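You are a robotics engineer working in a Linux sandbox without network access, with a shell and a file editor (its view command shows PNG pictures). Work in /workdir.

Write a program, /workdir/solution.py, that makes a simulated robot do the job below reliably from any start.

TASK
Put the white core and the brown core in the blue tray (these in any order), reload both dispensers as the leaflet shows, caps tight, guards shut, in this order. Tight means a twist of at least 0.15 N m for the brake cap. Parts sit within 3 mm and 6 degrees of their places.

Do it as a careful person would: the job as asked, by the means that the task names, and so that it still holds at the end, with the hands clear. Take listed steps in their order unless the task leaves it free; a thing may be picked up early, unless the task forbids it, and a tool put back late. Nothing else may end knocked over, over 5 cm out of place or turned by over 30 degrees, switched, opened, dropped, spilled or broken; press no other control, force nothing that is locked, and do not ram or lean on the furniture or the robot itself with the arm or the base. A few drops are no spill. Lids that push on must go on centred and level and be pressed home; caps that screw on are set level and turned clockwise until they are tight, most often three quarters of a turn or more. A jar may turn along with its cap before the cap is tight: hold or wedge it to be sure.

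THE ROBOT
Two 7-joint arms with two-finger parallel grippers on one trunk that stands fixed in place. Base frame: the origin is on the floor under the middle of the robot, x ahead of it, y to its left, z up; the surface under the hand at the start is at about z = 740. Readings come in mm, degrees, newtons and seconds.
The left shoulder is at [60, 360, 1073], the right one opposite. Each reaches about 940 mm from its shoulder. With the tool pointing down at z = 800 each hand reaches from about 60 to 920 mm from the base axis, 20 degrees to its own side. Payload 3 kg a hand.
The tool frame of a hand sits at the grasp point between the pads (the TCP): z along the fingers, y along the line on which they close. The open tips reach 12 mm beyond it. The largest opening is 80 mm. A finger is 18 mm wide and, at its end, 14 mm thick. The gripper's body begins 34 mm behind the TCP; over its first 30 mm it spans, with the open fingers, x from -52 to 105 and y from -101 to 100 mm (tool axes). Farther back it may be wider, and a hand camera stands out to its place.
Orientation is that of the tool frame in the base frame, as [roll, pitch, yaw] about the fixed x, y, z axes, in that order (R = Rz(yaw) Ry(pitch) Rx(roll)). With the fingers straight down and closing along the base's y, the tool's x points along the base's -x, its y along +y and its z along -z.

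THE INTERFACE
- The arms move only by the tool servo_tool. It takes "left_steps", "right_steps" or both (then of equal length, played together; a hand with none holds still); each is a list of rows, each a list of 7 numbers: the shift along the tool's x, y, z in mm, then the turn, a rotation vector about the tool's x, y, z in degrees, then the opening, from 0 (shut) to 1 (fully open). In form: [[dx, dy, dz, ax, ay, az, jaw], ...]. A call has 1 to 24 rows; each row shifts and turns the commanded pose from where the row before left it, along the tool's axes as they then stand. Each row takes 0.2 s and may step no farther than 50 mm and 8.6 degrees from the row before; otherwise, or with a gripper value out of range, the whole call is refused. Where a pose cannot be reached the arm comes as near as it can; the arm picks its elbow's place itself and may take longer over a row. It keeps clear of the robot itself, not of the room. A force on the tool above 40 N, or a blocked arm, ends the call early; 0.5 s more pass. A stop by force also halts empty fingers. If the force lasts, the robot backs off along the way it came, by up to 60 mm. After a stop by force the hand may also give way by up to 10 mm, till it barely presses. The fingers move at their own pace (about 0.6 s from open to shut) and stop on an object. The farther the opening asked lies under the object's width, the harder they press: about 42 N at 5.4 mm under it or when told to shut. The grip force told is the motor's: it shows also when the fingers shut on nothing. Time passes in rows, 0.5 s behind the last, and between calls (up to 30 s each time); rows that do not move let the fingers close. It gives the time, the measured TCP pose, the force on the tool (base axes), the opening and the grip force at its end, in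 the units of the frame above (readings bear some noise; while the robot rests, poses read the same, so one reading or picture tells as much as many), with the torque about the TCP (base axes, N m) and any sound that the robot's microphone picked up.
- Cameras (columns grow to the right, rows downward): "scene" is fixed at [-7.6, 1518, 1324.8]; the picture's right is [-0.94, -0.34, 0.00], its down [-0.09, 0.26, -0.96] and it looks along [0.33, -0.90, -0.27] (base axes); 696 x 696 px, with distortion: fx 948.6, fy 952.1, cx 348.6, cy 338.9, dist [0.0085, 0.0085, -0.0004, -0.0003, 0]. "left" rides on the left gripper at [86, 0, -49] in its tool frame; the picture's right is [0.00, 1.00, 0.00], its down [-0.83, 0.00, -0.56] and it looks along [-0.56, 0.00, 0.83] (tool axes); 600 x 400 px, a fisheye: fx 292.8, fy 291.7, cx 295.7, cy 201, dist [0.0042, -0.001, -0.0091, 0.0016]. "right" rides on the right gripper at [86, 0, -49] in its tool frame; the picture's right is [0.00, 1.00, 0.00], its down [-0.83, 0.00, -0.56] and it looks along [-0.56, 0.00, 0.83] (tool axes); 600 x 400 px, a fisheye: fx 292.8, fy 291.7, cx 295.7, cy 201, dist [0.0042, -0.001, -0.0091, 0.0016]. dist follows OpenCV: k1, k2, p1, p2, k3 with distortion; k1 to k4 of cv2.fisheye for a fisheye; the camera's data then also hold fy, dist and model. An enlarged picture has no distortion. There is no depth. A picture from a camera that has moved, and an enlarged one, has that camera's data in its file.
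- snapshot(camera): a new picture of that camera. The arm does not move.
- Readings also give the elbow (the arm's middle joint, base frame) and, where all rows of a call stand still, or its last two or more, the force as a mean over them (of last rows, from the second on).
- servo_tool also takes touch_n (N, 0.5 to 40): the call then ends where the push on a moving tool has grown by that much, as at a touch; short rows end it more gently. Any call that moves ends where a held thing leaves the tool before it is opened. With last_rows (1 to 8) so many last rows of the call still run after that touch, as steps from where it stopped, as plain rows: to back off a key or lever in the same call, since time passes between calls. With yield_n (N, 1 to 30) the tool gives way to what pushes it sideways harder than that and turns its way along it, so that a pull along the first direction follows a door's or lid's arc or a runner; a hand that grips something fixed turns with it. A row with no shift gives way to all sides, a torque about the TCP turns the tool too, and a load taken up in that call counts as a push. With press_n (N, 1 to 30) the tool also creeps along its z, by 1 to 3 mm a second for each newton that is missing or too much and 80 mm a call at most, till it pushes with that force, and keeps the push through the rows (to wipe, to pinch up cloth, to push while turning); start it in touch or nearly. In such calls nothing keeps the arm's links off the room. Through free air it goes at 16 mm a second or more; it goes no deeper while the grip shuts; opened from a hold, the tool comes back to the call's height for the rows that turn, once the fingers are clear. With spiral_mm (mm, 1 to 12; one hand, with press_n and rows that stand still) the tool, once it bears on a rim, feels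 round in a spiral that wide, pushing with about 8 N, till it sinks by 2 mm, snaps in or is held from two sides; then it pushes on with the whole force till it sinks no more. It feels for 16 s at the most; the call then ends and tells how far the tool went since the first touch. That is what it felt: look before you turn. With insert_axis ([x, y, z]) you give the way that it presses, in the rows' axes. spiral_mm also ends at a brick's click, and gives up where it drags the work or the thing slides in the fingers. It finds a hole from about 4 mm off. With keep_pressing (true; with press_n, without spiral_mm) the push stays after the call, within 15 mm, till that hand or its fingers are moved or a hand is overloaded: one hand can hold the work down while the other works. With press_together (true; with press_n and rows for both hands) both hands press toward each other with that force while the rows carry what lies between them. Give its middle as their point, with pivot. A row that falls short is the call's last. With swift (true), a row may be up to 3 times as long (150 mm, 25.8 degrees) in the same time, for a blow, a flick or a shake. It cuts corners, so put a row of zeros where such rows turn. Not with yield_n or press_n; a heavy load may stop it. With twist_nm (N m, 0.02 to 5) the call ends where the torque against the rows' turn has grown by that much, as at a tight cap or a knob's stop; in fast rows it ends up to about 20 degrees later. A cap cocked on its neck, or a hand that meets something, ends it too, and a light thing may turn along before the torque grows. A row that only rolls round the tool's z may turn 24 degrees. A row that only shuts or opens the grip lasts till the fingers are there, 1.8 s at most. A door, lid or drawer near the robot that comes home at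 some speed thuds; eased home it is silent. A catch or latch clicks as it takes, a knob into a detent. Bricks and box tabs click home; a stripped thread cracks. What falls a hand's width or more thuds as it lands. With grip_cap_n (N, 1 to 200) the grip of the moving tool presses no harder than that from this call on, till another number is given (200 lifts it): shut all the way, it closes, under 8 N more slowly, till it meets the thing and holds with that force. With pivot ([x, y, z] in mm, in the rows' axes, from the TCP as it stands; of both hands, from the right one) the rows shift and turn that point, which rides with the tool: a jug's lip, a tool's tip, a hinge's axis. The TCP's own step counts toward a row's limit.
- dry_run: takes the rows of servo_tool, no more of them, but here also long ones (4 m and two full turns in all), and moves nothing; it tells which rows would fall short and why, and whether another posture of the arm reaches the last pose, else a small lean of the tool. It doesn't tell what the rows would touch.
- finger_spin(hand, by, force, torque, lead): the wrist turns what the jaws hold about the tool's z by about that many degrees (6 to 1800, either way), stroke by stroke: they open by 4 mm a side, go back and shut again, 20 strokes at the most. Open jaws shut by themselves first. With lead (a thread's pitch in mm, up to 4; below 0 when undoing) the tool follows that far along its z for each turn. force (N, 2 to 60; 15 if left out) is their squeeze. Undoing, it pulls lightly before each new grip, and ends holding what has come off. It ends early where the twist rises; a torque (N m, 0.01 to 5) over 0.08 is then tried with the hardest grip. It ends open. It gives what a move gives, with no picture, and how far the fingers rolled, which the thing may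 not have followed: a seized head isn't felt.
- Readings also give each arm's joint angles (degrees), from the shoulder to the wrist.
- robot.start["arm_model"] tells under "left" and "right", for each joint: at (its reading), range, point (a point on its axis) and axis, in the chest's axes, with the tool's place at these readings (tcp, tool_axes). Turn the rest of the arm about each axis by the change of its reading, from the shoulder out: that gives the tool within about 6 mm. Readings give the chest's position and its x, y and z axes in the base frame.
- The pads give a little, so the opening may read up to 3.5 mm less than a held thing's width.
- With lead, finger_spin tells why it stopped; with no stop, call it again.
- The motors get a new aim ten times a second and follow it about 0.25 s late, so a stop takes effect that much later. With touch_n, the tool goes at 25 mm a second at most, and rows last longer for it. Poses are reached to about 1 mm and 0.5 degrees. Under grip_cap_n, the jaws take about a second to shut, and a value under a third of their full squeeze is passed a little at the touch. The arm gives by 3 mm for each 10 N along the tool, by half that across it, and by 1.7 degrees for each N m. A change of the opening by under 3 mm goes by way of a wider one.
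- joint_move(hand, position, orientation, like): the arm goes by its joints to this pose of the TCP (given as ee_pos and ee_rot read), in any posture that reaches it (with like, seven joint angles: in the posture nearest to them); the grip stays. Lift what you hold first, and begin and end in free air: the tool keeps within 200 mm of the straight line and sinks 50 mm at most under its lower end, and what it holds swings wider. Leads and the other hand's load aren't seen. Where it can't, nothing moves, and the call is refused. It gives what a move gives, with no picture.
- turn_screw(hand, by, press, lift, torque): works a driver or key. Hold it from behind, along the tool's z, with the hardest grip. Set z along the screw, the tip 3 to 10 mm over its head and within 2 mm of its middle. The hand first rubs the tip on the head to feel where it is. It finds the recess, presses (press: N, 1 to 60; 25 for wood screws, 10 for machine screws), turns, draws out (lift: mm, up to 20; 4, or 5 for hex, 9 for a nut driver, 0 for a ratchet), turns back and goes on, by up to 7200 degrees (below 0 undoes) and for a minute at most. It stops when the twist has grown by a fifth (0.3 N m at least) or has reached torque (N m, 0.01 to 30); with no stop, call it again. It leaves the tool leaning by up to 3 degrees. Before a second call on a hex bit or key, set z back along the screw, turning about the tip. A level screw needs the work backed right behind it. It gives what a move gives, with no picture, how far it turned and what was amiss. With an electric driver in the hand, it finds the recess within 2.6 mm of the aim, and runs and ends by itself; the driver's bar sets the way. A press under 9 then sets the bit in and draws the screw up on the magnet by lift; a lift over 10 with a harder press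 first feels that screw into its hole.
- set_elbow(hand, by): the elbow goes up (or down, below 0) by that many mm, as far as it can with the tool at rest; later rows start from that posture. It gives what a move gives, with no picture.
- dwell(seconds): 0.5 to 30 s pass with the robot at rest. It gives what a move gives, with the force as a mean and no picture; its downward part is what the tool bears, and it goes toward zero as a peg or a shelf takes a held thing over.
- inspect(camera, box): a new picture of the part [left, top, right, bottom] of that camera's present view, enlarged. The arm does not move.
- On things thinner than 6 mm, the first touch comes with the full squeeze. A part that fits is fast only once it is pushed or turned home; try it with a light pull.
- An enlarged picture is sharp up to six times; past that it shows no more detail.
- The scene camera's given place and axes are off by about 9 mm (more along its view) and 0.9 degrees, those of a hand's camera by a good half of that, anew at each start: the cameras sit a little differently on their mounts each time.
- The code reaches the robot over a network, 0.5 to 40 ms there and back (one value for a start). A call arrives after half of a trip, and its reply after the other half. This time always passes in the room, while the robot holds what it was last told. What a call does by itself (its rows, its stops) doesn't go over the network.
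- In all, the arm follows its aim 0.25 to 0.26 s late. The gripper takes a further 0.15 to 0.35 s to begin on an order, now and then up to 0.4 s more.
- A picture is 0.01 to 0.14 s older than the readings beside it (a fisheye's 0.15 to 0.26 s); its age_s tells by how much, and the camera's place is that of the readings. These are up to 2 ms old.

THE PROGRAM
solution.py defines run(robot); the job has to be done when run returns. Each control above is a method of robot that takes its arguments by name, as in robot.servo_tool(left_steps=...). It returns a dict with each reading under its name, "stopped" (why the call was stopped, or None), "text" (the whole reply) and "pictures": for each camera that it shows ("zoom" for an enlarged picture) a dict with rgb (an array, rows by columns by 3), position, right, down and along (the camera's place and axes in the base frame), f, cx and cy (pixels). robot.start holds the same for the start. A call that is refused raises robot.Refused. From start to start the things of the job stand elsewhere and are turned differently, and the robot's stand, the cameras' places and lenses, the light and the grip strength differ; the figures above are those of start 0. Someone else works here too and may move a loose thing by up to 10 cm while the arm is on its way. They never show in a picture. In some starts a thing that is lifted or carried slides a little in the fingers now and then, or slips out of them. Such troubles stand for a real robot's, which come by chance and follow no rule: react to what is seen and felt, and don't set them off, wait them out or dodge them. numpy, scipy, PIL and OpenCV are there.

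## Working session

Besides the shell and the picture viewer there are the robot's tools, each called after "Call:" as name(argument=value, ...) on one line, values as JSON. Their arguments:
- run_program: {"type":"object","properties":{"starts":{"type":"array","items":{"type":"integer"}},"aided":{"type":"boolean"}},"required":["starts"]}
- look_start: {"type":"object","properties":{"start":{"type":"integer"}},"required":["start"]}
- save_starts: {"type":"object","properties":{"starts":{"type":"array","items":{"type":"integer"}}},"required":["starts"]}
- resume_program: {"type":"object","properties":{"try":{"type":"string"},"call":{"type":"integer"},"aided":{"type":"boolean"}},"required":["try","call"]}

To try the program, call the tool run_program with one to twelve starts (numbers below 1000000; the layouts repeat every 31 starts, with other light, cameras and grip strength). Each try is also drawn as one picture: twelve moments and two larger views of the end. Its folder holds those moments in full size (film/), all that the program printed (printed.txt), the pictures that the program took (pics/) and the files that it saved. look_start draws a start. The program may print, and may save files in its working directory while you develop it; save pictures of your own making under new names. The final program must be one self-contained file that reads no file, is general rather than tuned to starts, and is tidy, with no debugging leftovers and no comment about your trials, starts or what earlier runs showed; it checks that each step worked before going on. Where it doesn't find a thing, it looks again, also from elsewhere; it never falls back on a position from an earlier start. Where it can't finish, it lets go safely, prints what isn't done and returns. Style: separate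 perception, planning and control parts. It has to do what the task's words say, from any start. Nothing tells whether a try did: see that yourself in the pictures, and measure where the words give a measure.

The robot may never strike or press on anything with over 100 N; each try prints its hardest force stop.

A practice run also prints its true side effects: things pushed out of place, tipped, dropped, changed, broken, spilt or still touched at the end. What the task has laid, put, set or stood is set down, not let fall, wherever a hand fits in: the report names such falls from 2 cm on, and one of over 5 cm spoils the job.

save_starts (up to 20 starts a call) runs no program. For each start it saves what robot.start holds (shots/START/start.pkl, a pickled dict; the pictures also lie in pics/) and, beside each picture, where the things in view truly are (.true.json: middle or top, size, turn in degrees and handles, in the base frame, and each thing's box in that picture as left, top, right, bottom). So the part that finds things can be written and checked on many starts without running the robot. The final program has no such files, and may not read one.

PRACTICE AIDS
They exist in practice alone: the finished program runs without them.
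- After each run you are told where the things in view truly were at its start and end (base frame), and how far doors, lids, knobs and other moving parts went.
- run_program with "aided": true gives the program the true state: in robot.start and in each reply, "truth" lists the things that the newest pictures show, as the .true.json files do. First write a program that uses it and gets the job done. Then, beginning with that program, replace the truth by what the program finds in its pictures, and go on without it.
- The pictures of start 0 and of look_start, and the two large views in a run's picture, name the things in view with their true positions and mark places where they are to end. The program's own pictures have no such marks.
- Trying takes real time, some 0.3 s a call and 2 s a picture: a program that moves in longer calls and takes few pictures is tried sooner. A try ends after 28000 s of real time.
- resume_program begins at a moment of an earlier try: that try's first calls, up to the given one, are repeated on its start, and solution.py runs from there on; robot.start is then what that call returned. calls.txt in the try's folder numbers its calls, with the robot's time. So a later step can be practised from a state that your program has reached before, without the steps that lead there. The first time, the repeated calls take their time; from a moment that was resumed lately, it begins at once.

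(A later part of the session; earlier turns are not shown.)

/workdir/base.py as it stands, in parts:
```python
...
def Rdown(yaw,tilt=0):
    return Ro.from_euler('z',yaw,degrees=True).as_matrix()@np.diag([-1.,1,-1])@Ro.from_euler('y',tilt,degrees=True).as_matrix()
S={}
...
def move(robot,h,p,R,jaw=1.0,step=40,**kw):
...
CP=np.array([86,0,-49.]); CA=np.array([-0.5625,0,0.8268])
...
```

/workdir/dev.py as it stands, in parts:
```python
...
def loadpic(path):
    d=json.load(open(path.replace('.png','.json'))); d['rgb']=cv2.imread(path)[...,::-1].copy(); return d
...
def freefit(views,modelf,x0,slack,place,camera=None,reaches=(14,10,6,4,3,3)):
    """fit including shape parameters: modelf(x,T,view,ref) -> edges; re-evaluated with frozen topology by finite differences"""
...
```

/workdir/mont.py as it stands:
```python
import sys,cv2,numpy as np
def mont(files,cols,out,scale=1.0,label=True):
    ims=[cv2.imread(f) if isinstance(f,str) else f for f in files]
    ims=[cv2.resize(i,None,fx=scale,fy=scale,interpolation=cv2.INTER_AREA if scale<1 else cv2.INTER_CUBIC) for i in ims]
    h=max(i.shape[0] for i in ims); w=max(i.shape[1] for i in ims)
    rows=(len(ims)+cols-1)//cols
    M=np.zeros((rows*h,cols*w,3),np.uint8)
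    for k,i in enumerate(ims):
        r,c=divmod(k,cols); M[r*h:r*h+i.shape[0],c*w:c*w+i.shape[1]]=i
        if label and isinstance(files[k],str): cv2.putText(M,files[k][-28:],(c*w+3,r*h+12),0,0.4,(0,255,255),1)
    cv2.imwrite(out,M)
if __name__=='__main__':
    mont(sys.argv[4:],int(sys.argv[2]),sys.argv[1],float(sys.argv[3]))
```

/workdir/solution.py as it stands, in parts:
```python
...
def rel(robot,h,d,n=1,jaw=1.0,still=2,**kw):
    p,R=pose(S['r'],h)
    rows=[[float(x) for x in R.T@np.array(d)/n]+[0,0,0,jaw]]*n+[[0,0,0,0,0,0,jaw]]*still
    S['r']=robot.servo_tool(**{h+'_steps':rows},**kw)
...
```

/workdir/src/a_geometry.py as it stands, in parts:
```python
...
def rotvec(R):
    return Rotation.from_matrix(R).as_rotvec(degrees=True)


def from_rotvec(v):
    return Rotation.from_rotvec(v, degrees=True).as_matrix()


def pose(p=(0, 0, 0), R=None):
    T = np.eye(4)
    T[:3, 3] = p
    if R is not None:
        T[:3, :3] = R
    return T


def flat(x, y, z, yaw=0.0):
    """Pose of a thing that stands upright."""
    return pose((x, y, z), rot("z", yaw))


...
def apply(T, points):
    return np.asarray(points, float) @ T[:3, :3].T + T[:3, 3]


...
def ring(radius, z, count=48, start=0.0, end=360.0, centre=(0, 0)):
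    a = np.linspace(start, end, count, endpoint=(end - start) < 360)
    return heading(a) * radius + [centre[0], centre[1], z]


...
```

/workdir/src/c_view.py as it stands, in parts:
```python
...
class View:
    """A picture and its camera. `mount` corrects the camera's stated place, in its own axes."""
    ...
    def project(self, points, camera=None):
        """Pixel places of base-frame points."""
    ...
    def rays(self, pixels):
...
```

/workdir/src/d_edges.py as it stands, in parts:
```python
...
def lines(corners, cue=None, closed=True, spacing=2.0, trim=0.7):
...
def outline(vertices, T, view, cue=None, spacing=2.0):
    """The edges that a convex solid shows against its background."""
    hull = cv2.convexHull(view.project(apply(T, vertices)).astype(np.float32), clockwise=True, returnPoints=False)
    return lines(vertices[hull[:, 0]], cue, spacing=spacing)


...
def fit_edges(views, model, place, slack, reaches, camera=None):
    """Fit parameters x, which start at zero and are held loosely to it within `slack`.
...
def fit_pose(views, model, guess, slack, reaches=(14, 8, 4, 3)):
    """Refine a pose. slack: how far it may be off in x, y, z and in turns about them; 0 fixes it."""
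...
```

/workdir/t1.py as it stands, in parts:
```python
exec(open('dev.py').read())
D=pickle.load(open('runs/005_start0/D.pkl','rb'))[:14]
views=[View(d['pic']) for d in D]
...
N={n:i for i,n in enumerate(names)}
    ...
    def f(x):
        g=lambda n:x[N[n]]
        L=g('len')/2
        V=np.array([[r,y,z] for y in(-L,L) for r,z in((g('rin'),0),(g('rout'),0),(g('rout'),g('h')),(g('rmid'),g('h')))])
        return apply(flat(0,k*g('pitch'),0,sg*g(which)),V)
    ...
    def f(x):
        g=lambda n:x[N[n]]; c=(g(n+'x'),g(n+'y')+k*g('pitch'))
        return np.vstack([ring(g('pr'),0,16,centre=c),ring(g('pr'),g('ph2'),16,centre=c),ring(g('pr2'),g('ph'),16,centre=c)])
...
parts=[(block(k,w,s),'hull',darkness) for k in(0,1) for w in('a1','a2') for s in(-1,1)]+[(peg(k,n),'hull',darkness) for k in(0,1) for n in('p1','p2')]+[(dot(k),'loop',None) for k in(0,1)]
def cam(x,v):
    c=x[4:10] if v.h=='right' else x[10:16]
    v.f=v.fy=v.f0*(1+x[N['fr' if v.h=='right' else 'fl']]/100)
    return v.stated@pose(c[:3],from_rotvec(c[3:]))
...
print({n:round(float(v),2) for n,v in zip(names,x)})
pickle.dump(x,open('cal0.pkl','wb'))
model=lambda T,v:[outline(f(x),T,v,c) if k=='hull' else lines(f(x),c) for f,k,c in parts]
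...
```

```bash
cd /workdir; cat > ex.py <<'E'
D=[]
def shot(robot,h,box,tag):
    r=robot.inspect(camera=h,box=box) if box else robot.snapshot(camera=h)
    D.append(dict(h=h,tag=tag,pic=r['pictures']['zoom' if box else h],r={k:v for k,v in S['r'].items() if k not in('pictures','truth')}))
def run(robot):
    S['r']=robot.start
    move(robot,'right',[450,-450,1050],Rdown(0,0))
    T=[660,0,752]; h='left'
    for yaw,tilt,dist in ((0,0,300),(0,-25,300),(0,-25,220),(0,0,220),(0,15,230),(45,10,250),(90,10,260),(80,-20,260),(40,-20,300),(-45,-20,300),(-90,-20,260),(-135,0,260),(-180,0,260),(-180,20,260),(-100,15,260),(-50,15,260),(0,-10,380)):
        R=Rdown(yaw,tilt); a=R@np.array([-np.sin(np.radians(20)),0,np.cos(np.radians(20))])
        move(robot,h,np.array(T)-a*dist-R@CP,R)
        S['r']=robot.dwell(seconds=1)
        shot(robot,h,[166,0,426,260],'cal')
        shot(robot,h,None,'fish')
    pickle.dump(D,open('D.pkl','wb'))
E
cat base.py ex.py > solution.py
```

```text
(no output)
```

Call:
run_program(starts=[0], aided=true)

```text
start 0: the program ran to its end; ended at 59 s after 69 calls; force stops 0; side effects: none; picture: runs/008_start0/film.png
truly, at the start (base frame, mm): white core middle [520.0, 263.0, 770.0], turned -128.0 degrees; scrap tray top [644.0, -443.0, 744.0], turned -86.0 degrees; brown core middle [441.0, -454.0, 770.0], turned -81.0 degrees; orange hand dispenser middle [496.0, 302.0, 770.0], turned 32.0 degrees; pressure roller middle [562.0, 32.0, 748.0], turned 88.0 degrees; yellow refill roll middle [504.0, -150.0, 757.0], turned 90.0 degrees; teal hand dispenser middle [434.0, -409.0, 770.0], turned 9.0 degrees; pressure roller middle [459.0, -239.0, 772.0], turned -68.0 degrees; red refill roll middle [485.0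, 11.0, 757.0], turned -81.0 degrees; brake cap middle [823.0, 240.0, 751.0], turned 174.0 degrees; brake cap middle [684.0, 218.0, 751.0], turned 122.0 degrees; teal hand dispenser guard middle [506.0, -345.0, 770.0], turned to 70.0 degrees (shut 14.0, open 70.0); blue tray middle [644.0, -443.0, 755.0], turned -86.0 degrees; orange hand dispenser guard middle [539.0, 389.0, 770.0], turned to 70.0 degrees (shut 14.0, open 70.0); leaflet middle [890.0, -83.0, 873.0], turned -90.0 degrees
truly, at the end (base frame, mm): white core middle [520.0, 263.0, 770.0], turned -128.0 degrees; scrap tray top [644.0, -443.0, 744.0], turned -86.0 degrees; brown core middle [441.0, -454.0, 770.0], turned -81.0 degrees; orange hand dispenser middle [496.0, 302.0, 770.0], turned 32.0 degrees; pressure roller middle [562.0, 32.0, 748.0], turned 88.0 degrees; yellow refill roll middle [504.0, -150.0, 757.0], turned 90.0 degrees; teal hand dispenser middle [434.0, -409.0, 770.0], turned 9.0 degrees; pressure roller middle [459.0, -239.0, 772.0], turned -68.0 degrees; red refill roll middle [485.0, 11.0, 757.0], turned -81.0 degrees; brake cap middle [823.0, 240.0, 751.0], turned 174.0 degrees; brake cap middle [684.0, 218.0, 751.0], turned 122.0 degrees; teal hand dispenser guard middle [506.0, -345.0, 770.0], turned to 70.0 degrees (shut 14.0, open 70.0); blue tray middle [644.0, -443.0, 755.0], turned -86.0 degrees; leaflet middle [890.0, -83.0, 873.0], turned -90.0 degrees
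truly, parts that move: teal hand dispenser guard turns from 14 (shut) to 70 (open) degrees: 70 at the start, 70 to 70 on the way, 70 at the end; orange hand dispenser guard turns from 14 (shut) to 70 (open) degrees: 70 at the start, 70 to 70 on the way, 70 at the end
t=1.6 right p=[448.8, -451.4, 1051.3] r=[179.8, 0.1, -179.9] F=[0.2, -0.2, -0.8] T=[0.01, 0.01, 0.05] w=79.9 g=0.1 stop=None
t=3.5 left p=[643.2, 0.5, 985.3] r=[179.8, -0.2, 180.0] F=[0.0, 0.6, -0.1] T=[-0.02, 0.01, -0.03] w=80.2 g=0.2 stop=None
t=6.4 left p=[547.0, -1.0, 957.7] r=[179.9, 25.3, -179.9] F=[-0.3, 0.0, -0.4] T=[-0.01, 0.0, 0.01] w=80.2 g=0.0 stop=None
t=9.2 left p=[601.3, -0.5, 897.8] r=[-179.8, 24.9, -179.8] F=[-0.1, -0.3, -0.6] T=[0.02, -0.06, 0.02] w=80.2 g=0.1 stop=None
t=12.2 left p=[671.3, 0.0, 910.6] r=[-179.8, -0.3, 179.6] F=[0.4, 0.0, -0.4] T=[0.01, -0.04, 0.01] w=80.2 g=0.0 stop=None
t=14.9 left p=[710.7, -0.5, 911.0] r=[179.8, -15.0, -179.9] F=[-0.2, -0.2, -0.5] T=[-0.01, 0.0, 0.05] w=80.2 g=0.1 stop=None
t=18.3 left p=[683.7, 23.5, 934.6] r=[-179.5, -10.0, -134.8] F=[0.0, -0.4, -0.1] T=[0.0, 0.02, -0.01] w=80.2 g=0.1 stop=None
t=21.6 left p=[659.5, 31.6, 945.5] r=[180.0, -10.0, -89.5] F=[-0.7, 0.8, -0.2] T=[-0.03, 0.04, 0.02] w=80.2 g=0.1 stop=None
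t=24.7 left p=[648.1, -68.9, 934.4] r=[179.7, 20.2, -100.1] F=[0.9, -1.1, -0.6] T=[0.03, -0.01, -0.04] w=80.2 g=0.1 stop=None
t=28.1 left p=[586.7, -61.1, 964.4] r=[180.0, 20.1, -140.3] F=[0.8, -0.5, 0.6] T=[-0.01, 0.05, -0.03] w=80.2 g=0.0 stop=None
t=32.4 left p=[593.3, 66.0, 966.1] r=[-179.9, 20.3, 135.0] F=[-0.3, -0.9, 0.1] T=[0.04, 0.04, 0.05] w=80.2 g=0.0 stop=None
t=35.8 left p=[658.7, 71.2, 934.1] r=[-179.9, 20.1, 89.8] F=[-0.4, -0.2, -0.2] T=[0.04, -0.04, 0.01] w=80.2 g=0.1 stop=None
t=39.3 left p=[661.8, 2.3, 947.4] r=[-179.6, 0.0, 44.9] F=[0.6, 0.0, 0.8] T=[-0.01, 0.01, 0.02] w=80.2 g=0.1 stop=None
t=42.7 left p=[663.7, -1.3, 946.9] r=[180.0, -0.2, -0.2] F=[-0.3, 0.0, -0.5] T=[0.01, 0.01, 0.02] w=80.2 g=0.1 stop=None
t=45.6 left p=[595.6, -0.4, 936.5] r=[-179.9, -20.1, -0.2] F=[0.9, -0.3, -0.2] T=[-0.01, -0.01, 0.0] w=80.2 g=0.1 stop=None
t=49.9 left p=[651.6, -46.7, 940.7] r=[-179.9, -15.1, 80.2] F=[0.0, -1.6, -0.3] T=[-0.02, 0.02, 0.02] w=80.2 g=0.1 stop=None
t=53.5 left p=[690.3, -37.0, 942.1] r=[179.9, -14.9, 130.4] F=[-0.6, -1.4, 0.5] T=[0.02, -0.02, -0.01] w=80.2 g=0.1 stop=None
t=57.2 left p=[563.1, -0.2, 1047.3] r=[-179.6, 9.9, -180.0] F=[0.1, -0.2, -0.4] T=[-0.02, 0.01, 0.01] w=80.2 g=0.1 stop=None
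```

```bash
cd /workdir; cat > t4.py <<'E'
src=open('t1.py').read()
exec(src.split("def cam(")[0].replace("runs/005_start0/D.pkl','rb'))[:14]","runs/008_start0/D.pkl','rb'))"))
x=pickle.load(open('cal0.pkl','rb'))
model=lambda T,v:[outline(f(x),T,v,c) if k=='hull' else lines(f(x),c) for f,k,c in parts]
B=flat(*x[:4])
for v,d in zip(views,D):
    Tt=pose(d['r']['left_ee_pos'],rot('xyz',d['r']['left_ee_rot'])); rel=inv(Tt)@v.stated
    F=fit_edges([v],model,lambda y:B,[8,8,8,1,1,1],(14,8,6,4,3,3) if d['tag']=='cal' else (8,6,4,3,2,2),lambda y,v:v.stated@pose(y[:3],from_rotvec(y[3:])))
    print(d['tag'],rel[:3,3],rotvec(rel[:3,:3]),'|',F.x,round(F.share,2),F.count)
E
python3 t4.py
```

```text
cal [ 85.8  -1.4 -48.8] [-26.82 -26.81  87.13] | [ 0.53 -1.16  7.28 -0.44 -0.06  0.23] 1.0 383
fish [ 85.8  -1.4 -48.8] [-26.82 -26.81  87.13] | [ 0.74 -0.89  7.07 -0.49 -0.01  0.23] 1.0 437
cal [ 85.58  -1.43 -48.85] [-26.77 -26.82  87.08] | [ 1.21 -1.21  6.94 -0.32 -0.14  0.09] 1.0 377
fish [ 85.58  -1.43 -48.85] [-26.77 -26.82  87.08] | [ 0.95 -1.56  6.74 -0.47 -0.02  0.16] 0.97 419
cal [ 85.53  -1.43 -48.48] [-26.75 -26.83  87.09] | [ 0.9  -0.92  5.37 -0.38 -0.18  0.12] 0.94 315
fish [ 85.53  -1.43 -48.48] [-26.75 -26.83  87.09] | [ 0.71 -0.9   5.1  -0.46 -0.06  0.14] 0.99 428
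cal [ 85.88  -1.33 -48.75] [-26.81 -26.89  87.08] | [ 0.25 -0.62  5.63 -0.43 -0.06  0.23] 0.98 328
fish [ 85.88  -1.33 -48.75] [-26.81 -26.89  87.08] | [ 0.58 -0.55  5.52 -0.5  -0.05  0.23] 1.0 431
cal [ 85.81  -1.22 -49.09] [-26.79 -26.84  87.06] | [-0.16 -0.55  5.85 -0.43  0.    0.27] 1.0 344
fish [ 85.81  -1.22 -49.09] [-26.79 -26.84  87.06] | [ 0.13 -0.13  5.77 -0.41  0.03  0.27] 1.0 430
cal [ 86.84  -1.04 -48.65] [-26.81 -26.83  87.08] | [-0.57 -0.68  6.08 -0.4   0.    0.24] 0.97 270
fish [ 86.84  -1.04 -48.65] [-26.81 -26.83  87.08] | [-0.15 -0.41  5.98 -0.43 -0.    0.24] 1.0 351
cal [ 87.35  -0.33 -48.47] [-26.79 -26.82  87.12] | [-0.86 -1.04  6.2  -0.39  0.01  0.24] 0.97 341
fish [ 87.35  -0.33 -48.47] [-26.79 -26.82  87.12] | [-0.97 -0.55  5.99 -0.38  0.12  0.26] 1.0 327
cal [ 87.09  -0.66 -49.13] [-26.8  -26.89  87.08] | [-0.04 -1.71  5.69 -0.41 -0.07  0.15] 0.99 294
fish [ 87.09  -0.66 -49.13] [-26.8  -26.89  87.08] | [-0.17 -1.42  5.34 -0.46  0.04  0.2 ] 0.99 333
cal [ 86.77  -1.03 -48.82] [-26.82 -26.85  87.12] | [ 0.14 -1.42  7.04 -0.4  -0.1   0.17] 0.97 343
fish [ 86.77  -1.03 -48.82] [-26.82 -26.85  87.12] | [ 0.51 -1.36  6.76 -0.49 -0.08  0.17] 1.0 406
cal [ 85.36  -0.93 -48.56] [-26.81 -26.86  87.15] | [ 1.59 -1.72  7.11 -0.42 -0.12  0.16] 1.0 429
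fish [ 85.36  -0.93 -48.56] [-26.81 -26.86  87.15] | [ 1.62 -2.09  6.96 -0.57 -0.06  0.19] 0.99 428
cal [ 84.77   0.45 -48.59] [-26.74 -26.8   87.18] | [ 1.15 -1.67  5.67 -0.43 -0.08  0.21] 0.98 391
fish [ 84.77   0.45 -48.59] [-26.74 -26.8   87.18] | [ 1.17 -1.98  5.56 -0.58  0.01  0.21] 0.99 433
cal [ 84.99   1.3  -48.91] [-26.76 -26.77  87.09] | [ 0.07 -1.68  5.65 -0.31  0.04  0.3 ] 1.0 318
fish [ 84.99   1.3  -48.91] [-26.76 -26.77  87.09] | [ 0.13 -1.65  5.52 -0.4   0.1   0.31] 1.0 345
cal [ 86.37   1.2  -48.8 ] [-26.72 -26.77  87.11] | [-0.09 -1.24  5.76 -0.26  0.    0.24] 1.0 330
fish [ 86.37   1.2  -48.8 ] [-26.72 -26.77  87.11] | [ 0.46 -1.21  5.62 -0.34 -0.02  0.21] 1.0 426
cal [ 86.02   1.09 -48.61] [-26.79 -26.78  87.13] | [-0.6  -1.67  5.9  -0.31  0.06  0.29] 0.99 352
fish [ 86.02   1.09 -48.61] [-26.79 -26.78  87.13] | [-0.16 -1.04  5.95 -0.26  0.06  0.28] 1.0 433
cal [ 84.55   0.46 -49.17] [-26.78 -26.75  87.14] | [-0.08 -1.65  5.9  -0.43  0.11  0.32] 1.0 338
fish [ 84.55   0.46 -49.17] [-26.78 -26.75  87.15] | [ 0.27 -1.14  5.87 -0.41  0.12  0.3 ] 1.0 396
cal [ 84.82  -0.74 -49.31] [-26.9  -26.77  87.16] | [ 0.11 -1.02  6.39 -0.44  0.11  0.3 ] 1.0 332
fish [ 84.82  -0.74 -49.31] [-26.9  -26.77  87.16] | [ 0.71 -0.83  6.28 -0.48  0.07  0.27] 1.0 428
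cal [ 85.78  -1.1  -48.6 ] [-26.8  -26.79  87.17] | [ 0.74 -1.38  8.63 -0.4  -0.02  0.19] 1.0 432
fish [ 85.78  -1.1  -48.6 ] [-26.8  -26.79  87.17] | [ 0.77 -1.33  8.25 -0.48  0.07  0.22] 0.99 428
```

```bash
cd /workdir; cat > t4.py <<'E'
src=open('t1.py').read()
exec(src.split("def cam(")[0].replace("runs/005_start0/D.pkl','rb'))[:14]","runs/008_start0/D.pkl','rb'))[::2]"))
def cam(x,v):
    c=x[10:16]; v.f=v.fy=v.f0*(1+x[N['fl']]/100)
    return v.stated@pose(c[:3],from_rotvec(c[3:]))
x=freefit(views,lambda v:parts,x0,sl,lambda x,v: flat(*x[:4]),cam,reaches=(20,14,10,6,4,3))
print({n:round(float(v),2) for n,v in zip(names,x)})
pickle.dump(x,open('cal0.pkl','wb'))
model=lambda T,v:[outline(f(x),T,v,c) if k=='hull' else lines(f(x),c) for f,k,c in parts]
B=flat(*x[:4])
for v,d in zip(views,D):
    Tt=pose(d['r']['left_ee_pos'],rot('xyz',d['r']['left_ee_rot']))
    F=fit_pose([v],model,B,[3,3,3,1,1,2],(4,3)); print(F.x,round(F.share,2),F.count, v.stated[:3,3]-apply(Tt,[86,0,-49]))
E
python3 t4.py
```

```text
20 6148 0.39160011398884714 0.8872804163955758
14 5857 0.24400080511910935 0.9745603551306129
10 5987 0.2386579767050808 0.9817938867546351
6 5986 0.23293564804308686 0.9834614099565653
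4 5982 0.22667029525486582 0.9832831828819792
3 5979 0.22067204278072336 0.9832747951162402
{'bx': 643.42, 'by': -135.91, 'bz': 752.11, 'yaw': 0.0, 'c0': -0.0, 'c1': 0.0, 'c2': -0.0, 'c3': -0.0, 'c4': 0.0, 'c5': 0.0, 'c6': -0.77, 'c7': 0.4, 'c8': 0.23, 'c9': -0.38, 'c10': 0.24, 'c11': -0.06, 'pitch': 189.74, 'a1': 70.01, 'a2': 144.98, 'rin': 44.62, 'rmid': 46.47, 'rout': 52.96, 'len': 15.96, 'h': 7.49, 'p1x': 103.37, 'p1y': 17.17, 'p2x': 109.86, 'p2y': -32.67, 'pr': 4.41, 'pr2': 3.13, 'ph': 8.86, 'ph2': 6.7, 'dx': 114.87, 'dy': 47.95, 'dr': 15.9, 'fr': 0.0, 'fl': 0.05}
[-0.08 -0.03  0.03  0.05  0.07  0.01] 1.0 383 [ 0.2 -1.4 -0.2]
[ 0.33 -0.12 -0.08  0.04 -0.04  0.01] 0.98 369 [ 0.45 -1.43  0.04]
[ 0.32 -0.1  -0.18  0.03 -0.01  0.04] 0.93 312 [ 0.65 -1.43 -0.26]
[-0.04 -0.02 -0.13  0.05  0.02  0.02] 0.95 320 [ 0.11 -1.34 -0.25]
[ 0.03  0.14 -0.03  0.08  0.01 -0.  ] 1.0 344 [ 0.21 -1.22  0.03]
[-0.07  0.11 -0.08  0.02  0.05 -0.02] 0.96 266 [ 0.11 -1.37 -0.19]
[-0.   -0.12  0.05 -0.01  0.05 -0.01] 0.97 340 [ 0.33 -1.42 -0.29]
[ 0.43  0.29 -0.03  0.   -0.01  0.01] 0.97 289 [ 0.46 -1.17 -0.26]
[0.09 0.06 0.01 0.   0.02 0.04] 0.97 345 [ 0.15 -1.21 -0.43]
[-0.14 -0.07  0.02  0.02 -0.04  0.03] 1.0 429 [-0.12 -1.19 -0.19]
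[ 0.    0.04 -0.24  0.02 -0.02  0.02] 0.99 393 [ 0.44 -1.3   0.04]
[-0.01 -0.15  0.01 -0.04 -0.03  0.03] 0.99 314 [ 0.21 -1.63 -0.1 ]
[ 0.12  0.15 -0.03 -0.04  0.01 -0.  ] 1.0 330 [ 0.37 -1.2  -0.2 ]
[-0.2  -0.04  0.19 -0.11  0.03 -0.  ] 0.99 352 [ 0.15 -1.09 -0.36]
[ 0.19 -0.1  -0.09 -0.   -0.04  0.01] 1.0 338 [ 0.2  -1.5  -0.21]
[-0.05  0.04  0.08  0.02 -0.01  0.  ] 1.0 332 [ 0.22 -1.41 -0.01]
[-0.07 -0.08 -0.19 -0.01  0.   -0.03] 1.0 432 [ 0.28 -1.1  -0.35]
```

```bash
cd /workdir; cat > t5.py <<'E'
exec(open('dev.py').read())
a=np.arctan2(.5625,.8268)
NOM=pose([86,0,-49],np.column_stack([[0,1,0],[-np.cos(a),0,-np.sin(a)],[-np.sin(a),0,np.cos(a)]]))
print(np.degrees(a))
for s in list(range(0,40,3)):
    d=pickle.load(open(f'shots/{s}/start.pkl','rb')); o=[]
    for h in('left','right'):
        Tt=pose(d[h+'_ee_pos'],rot('xyz',d[h+'_ee_rot'])); v=View(d['pictures'][h])
        o+=[v.stated[:3,3]-(Tt@NOM)[:3,3],rotvec(v.stated[:3,:3]@(Tt@NOM)[:3,:3].T),v.f,v.cx,v.cy]
    print(s,*o)
mont([f'shots/{s}/pics/000_right.png' for s in range(40)],5,'v/a.png',0.65)
E
python3 t5.py
```

```text
34.22877881718976
0 [ 0.3 -1.3 -0.3] [ 0.03  0.   -0.05] 292.8 295.7 201.0 [-0.4  0.7 -1.7] [ 0.   -0.04 -0.02] 292.8 295.7 201.0
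3 [ 1.7  0.2 -0.5] [-0.01 -0.03 -0.01] 292.8 295.7 201.0 [-0.6 -0.6 -2. ] [-0.01 -0.02 -0.  ] 292.8 295.7 201.0
6 [-1.8  0.3 -0.1] [ 0.05  0.04 -0.02] 292.8 295.7 201.0 [ 1.2  0.2 -2. ] [ 0.05  0.06 -0.03] 292.8 295.7 201.0
9 [ 1.1 -1.5 -0.3] [-0.06 -0.06  0.1 ] 292.8 295.7 201.0 [-0.8  0.7 -2.1] [-0.07 -0.06  0.07] 292.8 295.7 201.0
12 [-1.2  1.  -0.5] [-0.12  0.01  0.  ] 292.8 295.7 201.0 [ 0.8 -0.4 -1.9] [-0.1  -0.   -0.01] 292.8 295.7 201.0
15 [-1.1  0.3  0. ] [0.09 0.08 0.04] 292.8 295.7 201.0 [ 0.5   0.15 -1.5 ] [ 0.1   0.08 -0.05] 292.8 295.7 201.0
18 [-0.8 -1.  -0.3] [ 0.11 -0.05  0.08] 292.8 295.7 201.0 [ 0.3  0.2 -1.3] [ 0.1  -0.05  0.08] 292.8 295.7 201.0
21 [-1.5  0.5 -0.1] [0.08 0.01 0.06] 292.8 295.7 201.0 [ 0.9  0.1 -2. ] [ 0.08 -0.01  0.06] 292.8 295.7 201.0
24 [ 0.7 -1.3  0. ] [-0.03 -0.02  0.02] 292.8 295.7 201.0 [-0.5  0.7 -1.6] [-0.02 -0.02 -0.01] 292.8 295.7 201.0
27 [-0.4 -1.8 -0.3] [ 0.06  0.01 -0.09] 292.8 295.7 201.0 [ 0.4  1.1 -2.7] [ 0.07  0.01 -0.09] 292.8 295.7 201.0
30 [-0.9 -1.4 -0.4] [0.13 0.07 0.03] 292.8 295.7 201.0 [ 0.3  1.  -2.2] [0.11 0.07 0.01] 292.8 295.7 201.0
33 [ 0.2 -1.3 -0.1] [-0.04  0.05  0.04] 292.8 295.7 201.0 [-0.4   0.55 -1.3 ] [-0.04  0.05 -0.06] 292.8 295.7 201.0
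36 [ 0.7  0.8 -0.2] [-0.    0.06  0.01] 292.8 295.7 201.0 [-0.4 -0.7 -1.5] [ 0.    0.07 -0.01] 292.8 295.7 201.0
39 [-1.7  0.3 -0.4] [-0.1  -0.02  0.06] 292.8 295.7 201.0 [ 1.   0.2 -2.1] [-0.1  -0.    0.03] 292.8 295.7 201.0
```

View /workdir/v/a.png

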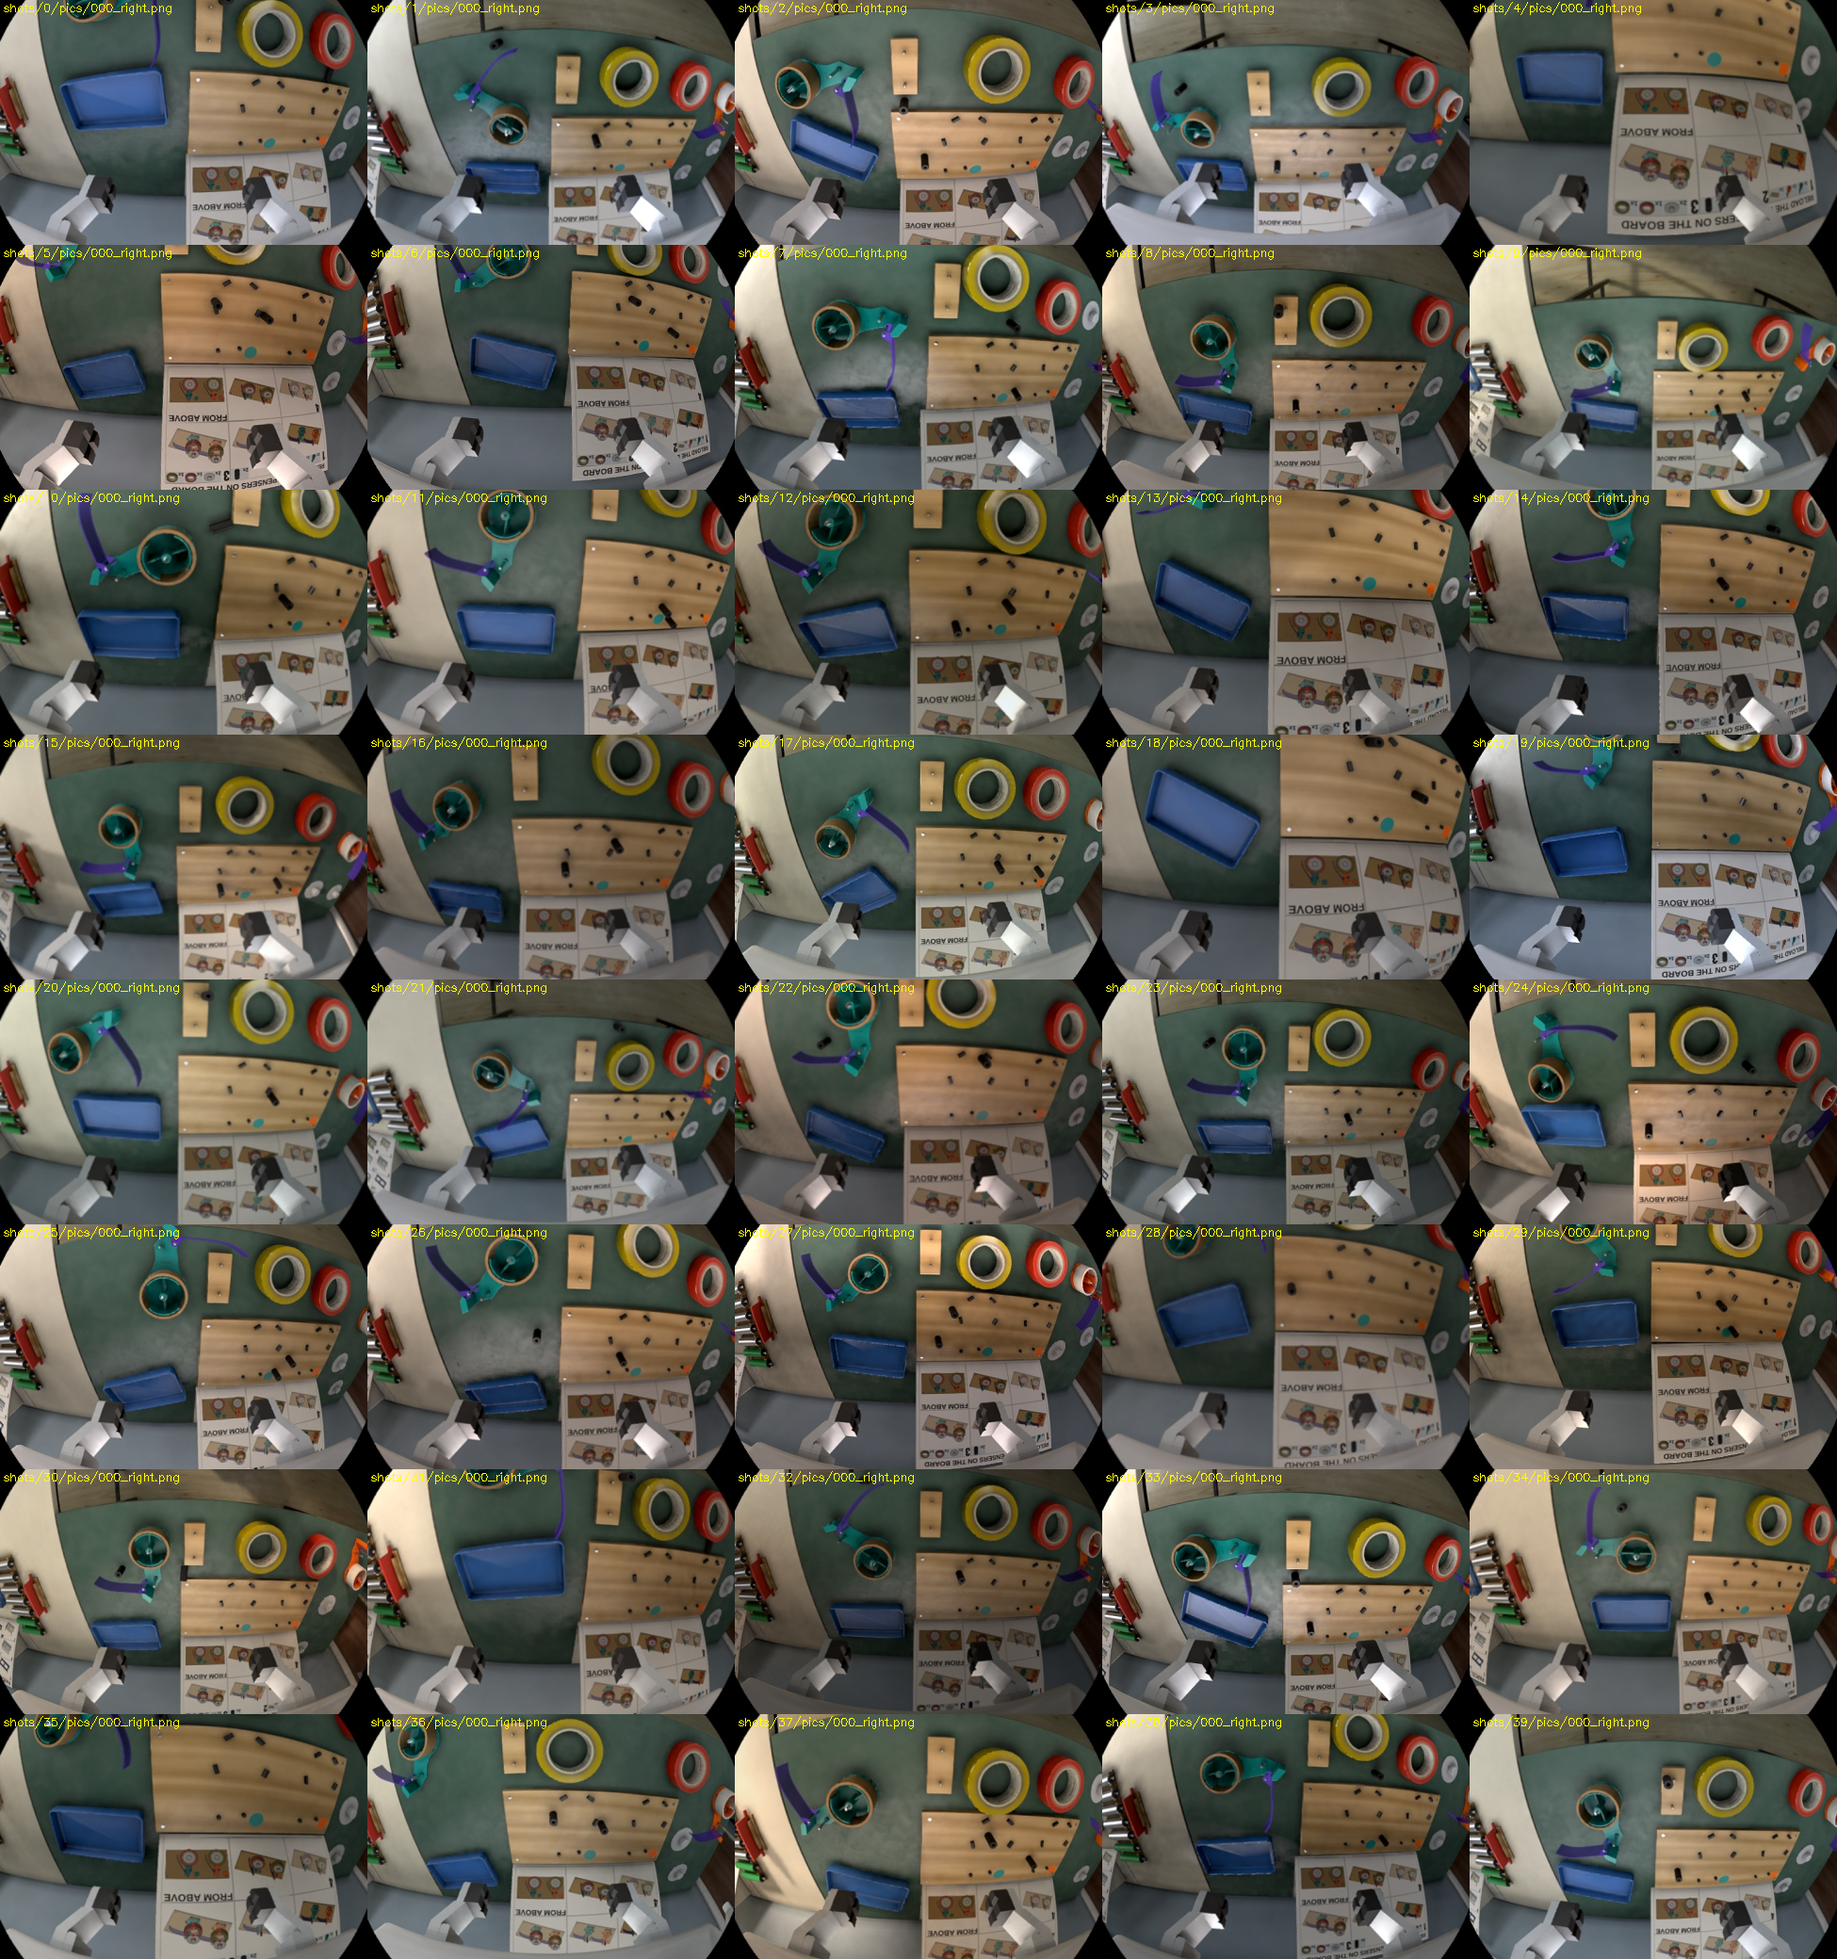

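```bash
cd /workdir; cat > t4.py <<'E'
src=open('t1.py').read()
exec(src.split("def cam(")[0].replace("[:14]","[:7]"))
x=pickle.load(open('cal0.pkl','rb'))
model=lambda T,v:[outline(f(x),T,v,c) if k=='hull' else lines(f(x),c) for f,k,c in parts]
F=fit_edges(views,model,lambda y:pose(x[:3]+y[:3],from_rotvec(y[3:6])),[5,5,5,1,1,1,5,5,5,1,1,1],(14,8,6,4,3,3),lambda y,v:v.stated@pose(y[6:9],from_rotvec(y[9:])))
print(x[:3]+F.x[:3],F.x[3:],F.share)
print('right in tool-reading frame',x[:3]+F.x[:3]-[-.4,.7,-1.7],'left',x[:3]-[.25,-1.33,-.2])
E
python3 t4.py
```

```text
[ 642.85 -133.82  750.61] [ 0.    0.05 -0.03  1.69  0.24 -1.34  0.26 -0.07 -0.2 ] 0.9944029850746269
right in tool-reading frame [ 643.25 -134.52  752.31] left [ 643.17 -134.58  752.31]
```

```bash
cd /workdir; cat > t2.py <<'E'
exec(open('dev.py').read())
M={'right':pose([1.69,.24,-1.34],from_rotvec([.26,-.07,-.2])),'left':pose([-.77,.4,.23],from_rotvec([-.38,.24,-.06]))}
OFF={'right':np.array([-.4,.7,-1.7]),'left':np.array([.25,-1.33,-.2])}
def mk(p,h):
    p=dict(p); p['position']=np.array(p['position'])-OFF[h]; return View(p,M[h])
V={n:mk(loadpic(f'runs/004_start0/pics/{n:03d}_zoom.png'),'left' if n<55 else 'right') for n in (14,18,22,26,30,33,37,40,44,49,52,57,61,65)}
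def tri(obs):
    A=np.zeros((3,3));b=np.zeros(3)
    for n,u in obs.items():
        d=V[n].rays(np.array(u,float)); P=np.eye(3)-np.outer(d,d); A+=P; b+=P@V[n].eye
    p=np.linalg.solve(A,b); return p,round(max(np.linalg.norm(V[n].project(p)-u) for n,u in obs.items()),1)
def circ(ns,c,r,z,cue,hole=False,reaches=(10,6,3,3),sl=(3,3,3,3)):
    f=lambda x: ring(x[3],0,120)[::-1 if hole else 1]
    import io,contextlib
    with contextlib.redirect_stdout(io.StringIO()) as o: x=freefit([V[n] for n in ns],lambda v:[(f,'loop',cue)],np.array([*c,z,r],float),sl,lambda x,v:flat(*x[:3]),reaches=reaches)
    return x,o.getvalue().split('\n')[-2]
if __name__=='__main__':
  Di=inv(flat(520,263.2,740,122))
  for name,o in dict(stud={14:(149,374),18:(161,414),22:(176,283),26:(262,482),30:(141,342),37:(308,299)},
     pin={14:(339,239),18:(348,287),22:(393,350),26:(235,288),30:(337,240),33:(244,149)},
     hinge={14:(384,289),18:(391,338),22:(370,404),26:(303,281),30:(382,276),33:(353,268)},
     nosetip={14:(462,198),18:(485,262),30:(451,202),33:(537,51)},
     nose2={14:(426,202),18:(449,264),30:(416,205),33:(447,60)},
     nose3={14:(410,266),18:(422,322),30:(405,266),33:(414,222)},
     nose4={14:(421,284),18:(434,332),30:(416,279),33:(440,257)},
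     nose5={14:(447,266),18:(467,311),30:(440,257),33:(497,214)},
     gtiptop={14:(501,571),18:(472,511),22:(222,553),30:(541,569)},gtipbot={14:(477,545),18:(458,455),22:(225,497),30:(505,578)},
     ).items(): p,e=tri(o); print(name,p,apply(Di,p),e)
  for name,o in dict(rackpin={57:(201,232),61:(269,253)},rackpin2={57:(208,507),61:(114,416)},roller={57:(305,144),61:(402,344)},c1={57:(104,131),61:(51,51)},c3={57:(122,588),61:(0,378)},c4={57:(309,588),61:(147,461)}).items(): print(name,*tri(o))
  blue=lambda c:c[...,2]
  print('core out',*circ((14,18,22,26,30,37),(520,263.2),42.5,788,blue))
  print('core in',*circ((14,18,22,26,30,37),(520,263.2),38,788,blue,True))
  print('post',*circ((14,18,22,26,30,37),(520,263.2),7,787,brightness,False,(5,3,3)))
  print('cap',*circ((40,44),(684,218),43,743,brightness))
  print('knob',*circ((40,44),(684,218),15,763,brightness))
  print('roll out',*circ((52,),(485,11),60,775,lambda c:c[...,0]-c[...,1],sl=(3,3,.01,3)))
  print('roll in',*circ((52,),(485,11),38,775,brightness,True,sl=(3,3,.01,3)))
  print('roll core',*circ((52,),(485,11),42,775,None,sl=(3,3,.01,3)))
  print('bore',*circ((57,61),(459.3,-238.6),3.5,790,brightness,True))
  print('rtop',*circ((57,61),(459.3,-238.6),8.5,790,None))
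  for n,w in ((33,34),(57,20)): print(n, w*np.linalg.norm(V[n].eye-([470,335,786] if n==33 else [472,-259,768]))/V[n].f)
  # gripper side view
  D=pickle.load(open('runs/006_start0/D.pkl','rb'))
  def ontool(i,px,axis,val):
      d=D[i]; v=mk(d['pic'],'left'); Ti=inv(pose(d['r']['right_ee_pos'],rot('xyz',d['r']['right_ee_rot'])))
      e=apply(Ti,v.eye); r=v.rays(np.array(px,float))@Ti[:3,:3].T
      return e+r*((val-e[axis])/r[:,axis:axis+1])
  print('cam',ontool(0,[(87,435),(118,399),(156,427),(131,459),(240,472)],1,12)); print('box',ontool(1,[(425,306),(528,306),(528,475)],1,15))
  print('body',ontool(1,[(176,262),(388,262),(280,247)],1,95)); print('flange',ontool(0,[(213,515),(374,515)],1,0))
  print('finger',ontool(3,[(176,41),(242,41),(176,119),(242,119),(124,200),(124,252),(192,205),(206,125),(216,305),(381,305)],0,-9))
  print('body2',ontool(2,[(143,290),(455,290),(440,430),(340,420),(234,440)],0,-15))
E
python3 t2.py
```

```text
stud [520.02 263.49 800.09] [ 0.23 -0.17 60.09] 1.8
pin [470.73 335.27 785.78] [87.22  3.59 45.78] 0.9
hinge [489.05 352.21 790.48] [ 91.88 -20.92  50.48] 1.4
nosetip [457.37 380.04 790.24] [132.28  -8.8   50.24] 1.9
nose2 [458.48 366.98 789.92] [120.61  -2.82  49.92] 3.0
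nose3 [482.3  362.12 788.83] [103.87 -20.45  48.83] 4.3
nose4 [487.81 366.74 788.03] [104.87 -27.57  48.03] 4.3
nose5 [480.04 376.48 787.47] [117.25 -26.14  47.47] 7.7
gtiptop [601.75 405.82 789.27] [  77.63 -144.91   49.27] 1.6
gtipbot [601.77 404.14 751.81] [  76.19 -144.03   11.81] 1.4
rackpin [ 472.28 -259.4   767.46] 0.2
rackpin2 [ 528.24 -259.23  767.01] 0.3
roller [ 459.34 -238.46  789.3 ] 0.7
c1 [ 459.33 -294.36  763.3 ] 105.6
c3 [ 549.25 -280.34  751.98] 5.0
c4 [ 550.   -237.63  751.87] 0.4
core out [520.13 263.5  787.97  42.44] 3 718 0.2926443857391905 0.9930362116991643
core in [520.14 263.51 787.96  37.68] 3 720 0.29728582556673244 0.9875
post [520.15 263.35 786.83   6.82] 3 681 0.3598797105797729 0.9809104258443465
cap [683.79 217.86 743.    42.9 ] 3 240 0.3029932308617137 1.0
knob [683.81 217.64 762.45  14.81] 3 227 0.5869915032693369 0.8458149779735683
roll out [484.59  10.78 775.    59.81] 3 120 0.10410988340031015 0.9916666666666667
roll in [485.01  10.77 775.    38.1 ] 3 120 0.34647758608939416 0.975
roll core [484.91  10.8  775.    42.01] 3 120 0.12809484152559875 1.0
bore [ 459.23 -238.46  789.83    3.49] 3 238 0.17915925414747574 0.8361344537815126
rtop [ 459.27 -238.4   789.66    8.47] 3 239 0.25950970051514105 0.8075313807531381
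33 5.793644293171789
57 4.26344648623473
cam [[107.84  12.   -68.28]
 [ 91.52  12.   -49.36]
 [ 71.62  12.   -64.09]
 [ 84.79  12.   -80.92]
 [ 27.51  12.   -87.83]]
box [[-30.43  15.   -45.26]
 [-52.28  15.   -45.27]
 [-52.32  15.   -81.14]]
body [[ 17.12  95.   -37.13]
 [-17.9   95.   -37.14]
 [ -0.05  95.   -34.66]]
flange [[  43.16    0.   -112.75]
 [ -44.47    0.   -112.88]]
finger [[ -9.    25.62  10.86]
 [ -9.    11.4   10.83]
 [ -9.    25.69  -5.93]
 [ -9.    11.46  -5.97]
 [ -9.    36.97 -23.35]
 [ -9.    37.02 -34.56]
 [ -9.    22.32 -24.47]
 [ -9.    19.23  -7.24]
 [ -9.    17.24 -46.06]
 [ -9.   -18.4  -46.2 ]]
body2 [[ -15.     97.08  -38.03]
 [ -15.    -98.28  -38.74]
 [ -15.    -88.7  -126.73]
 [ -15.    -25.79 -120.07]
 [ -15.     40.75 -132.25]]
```

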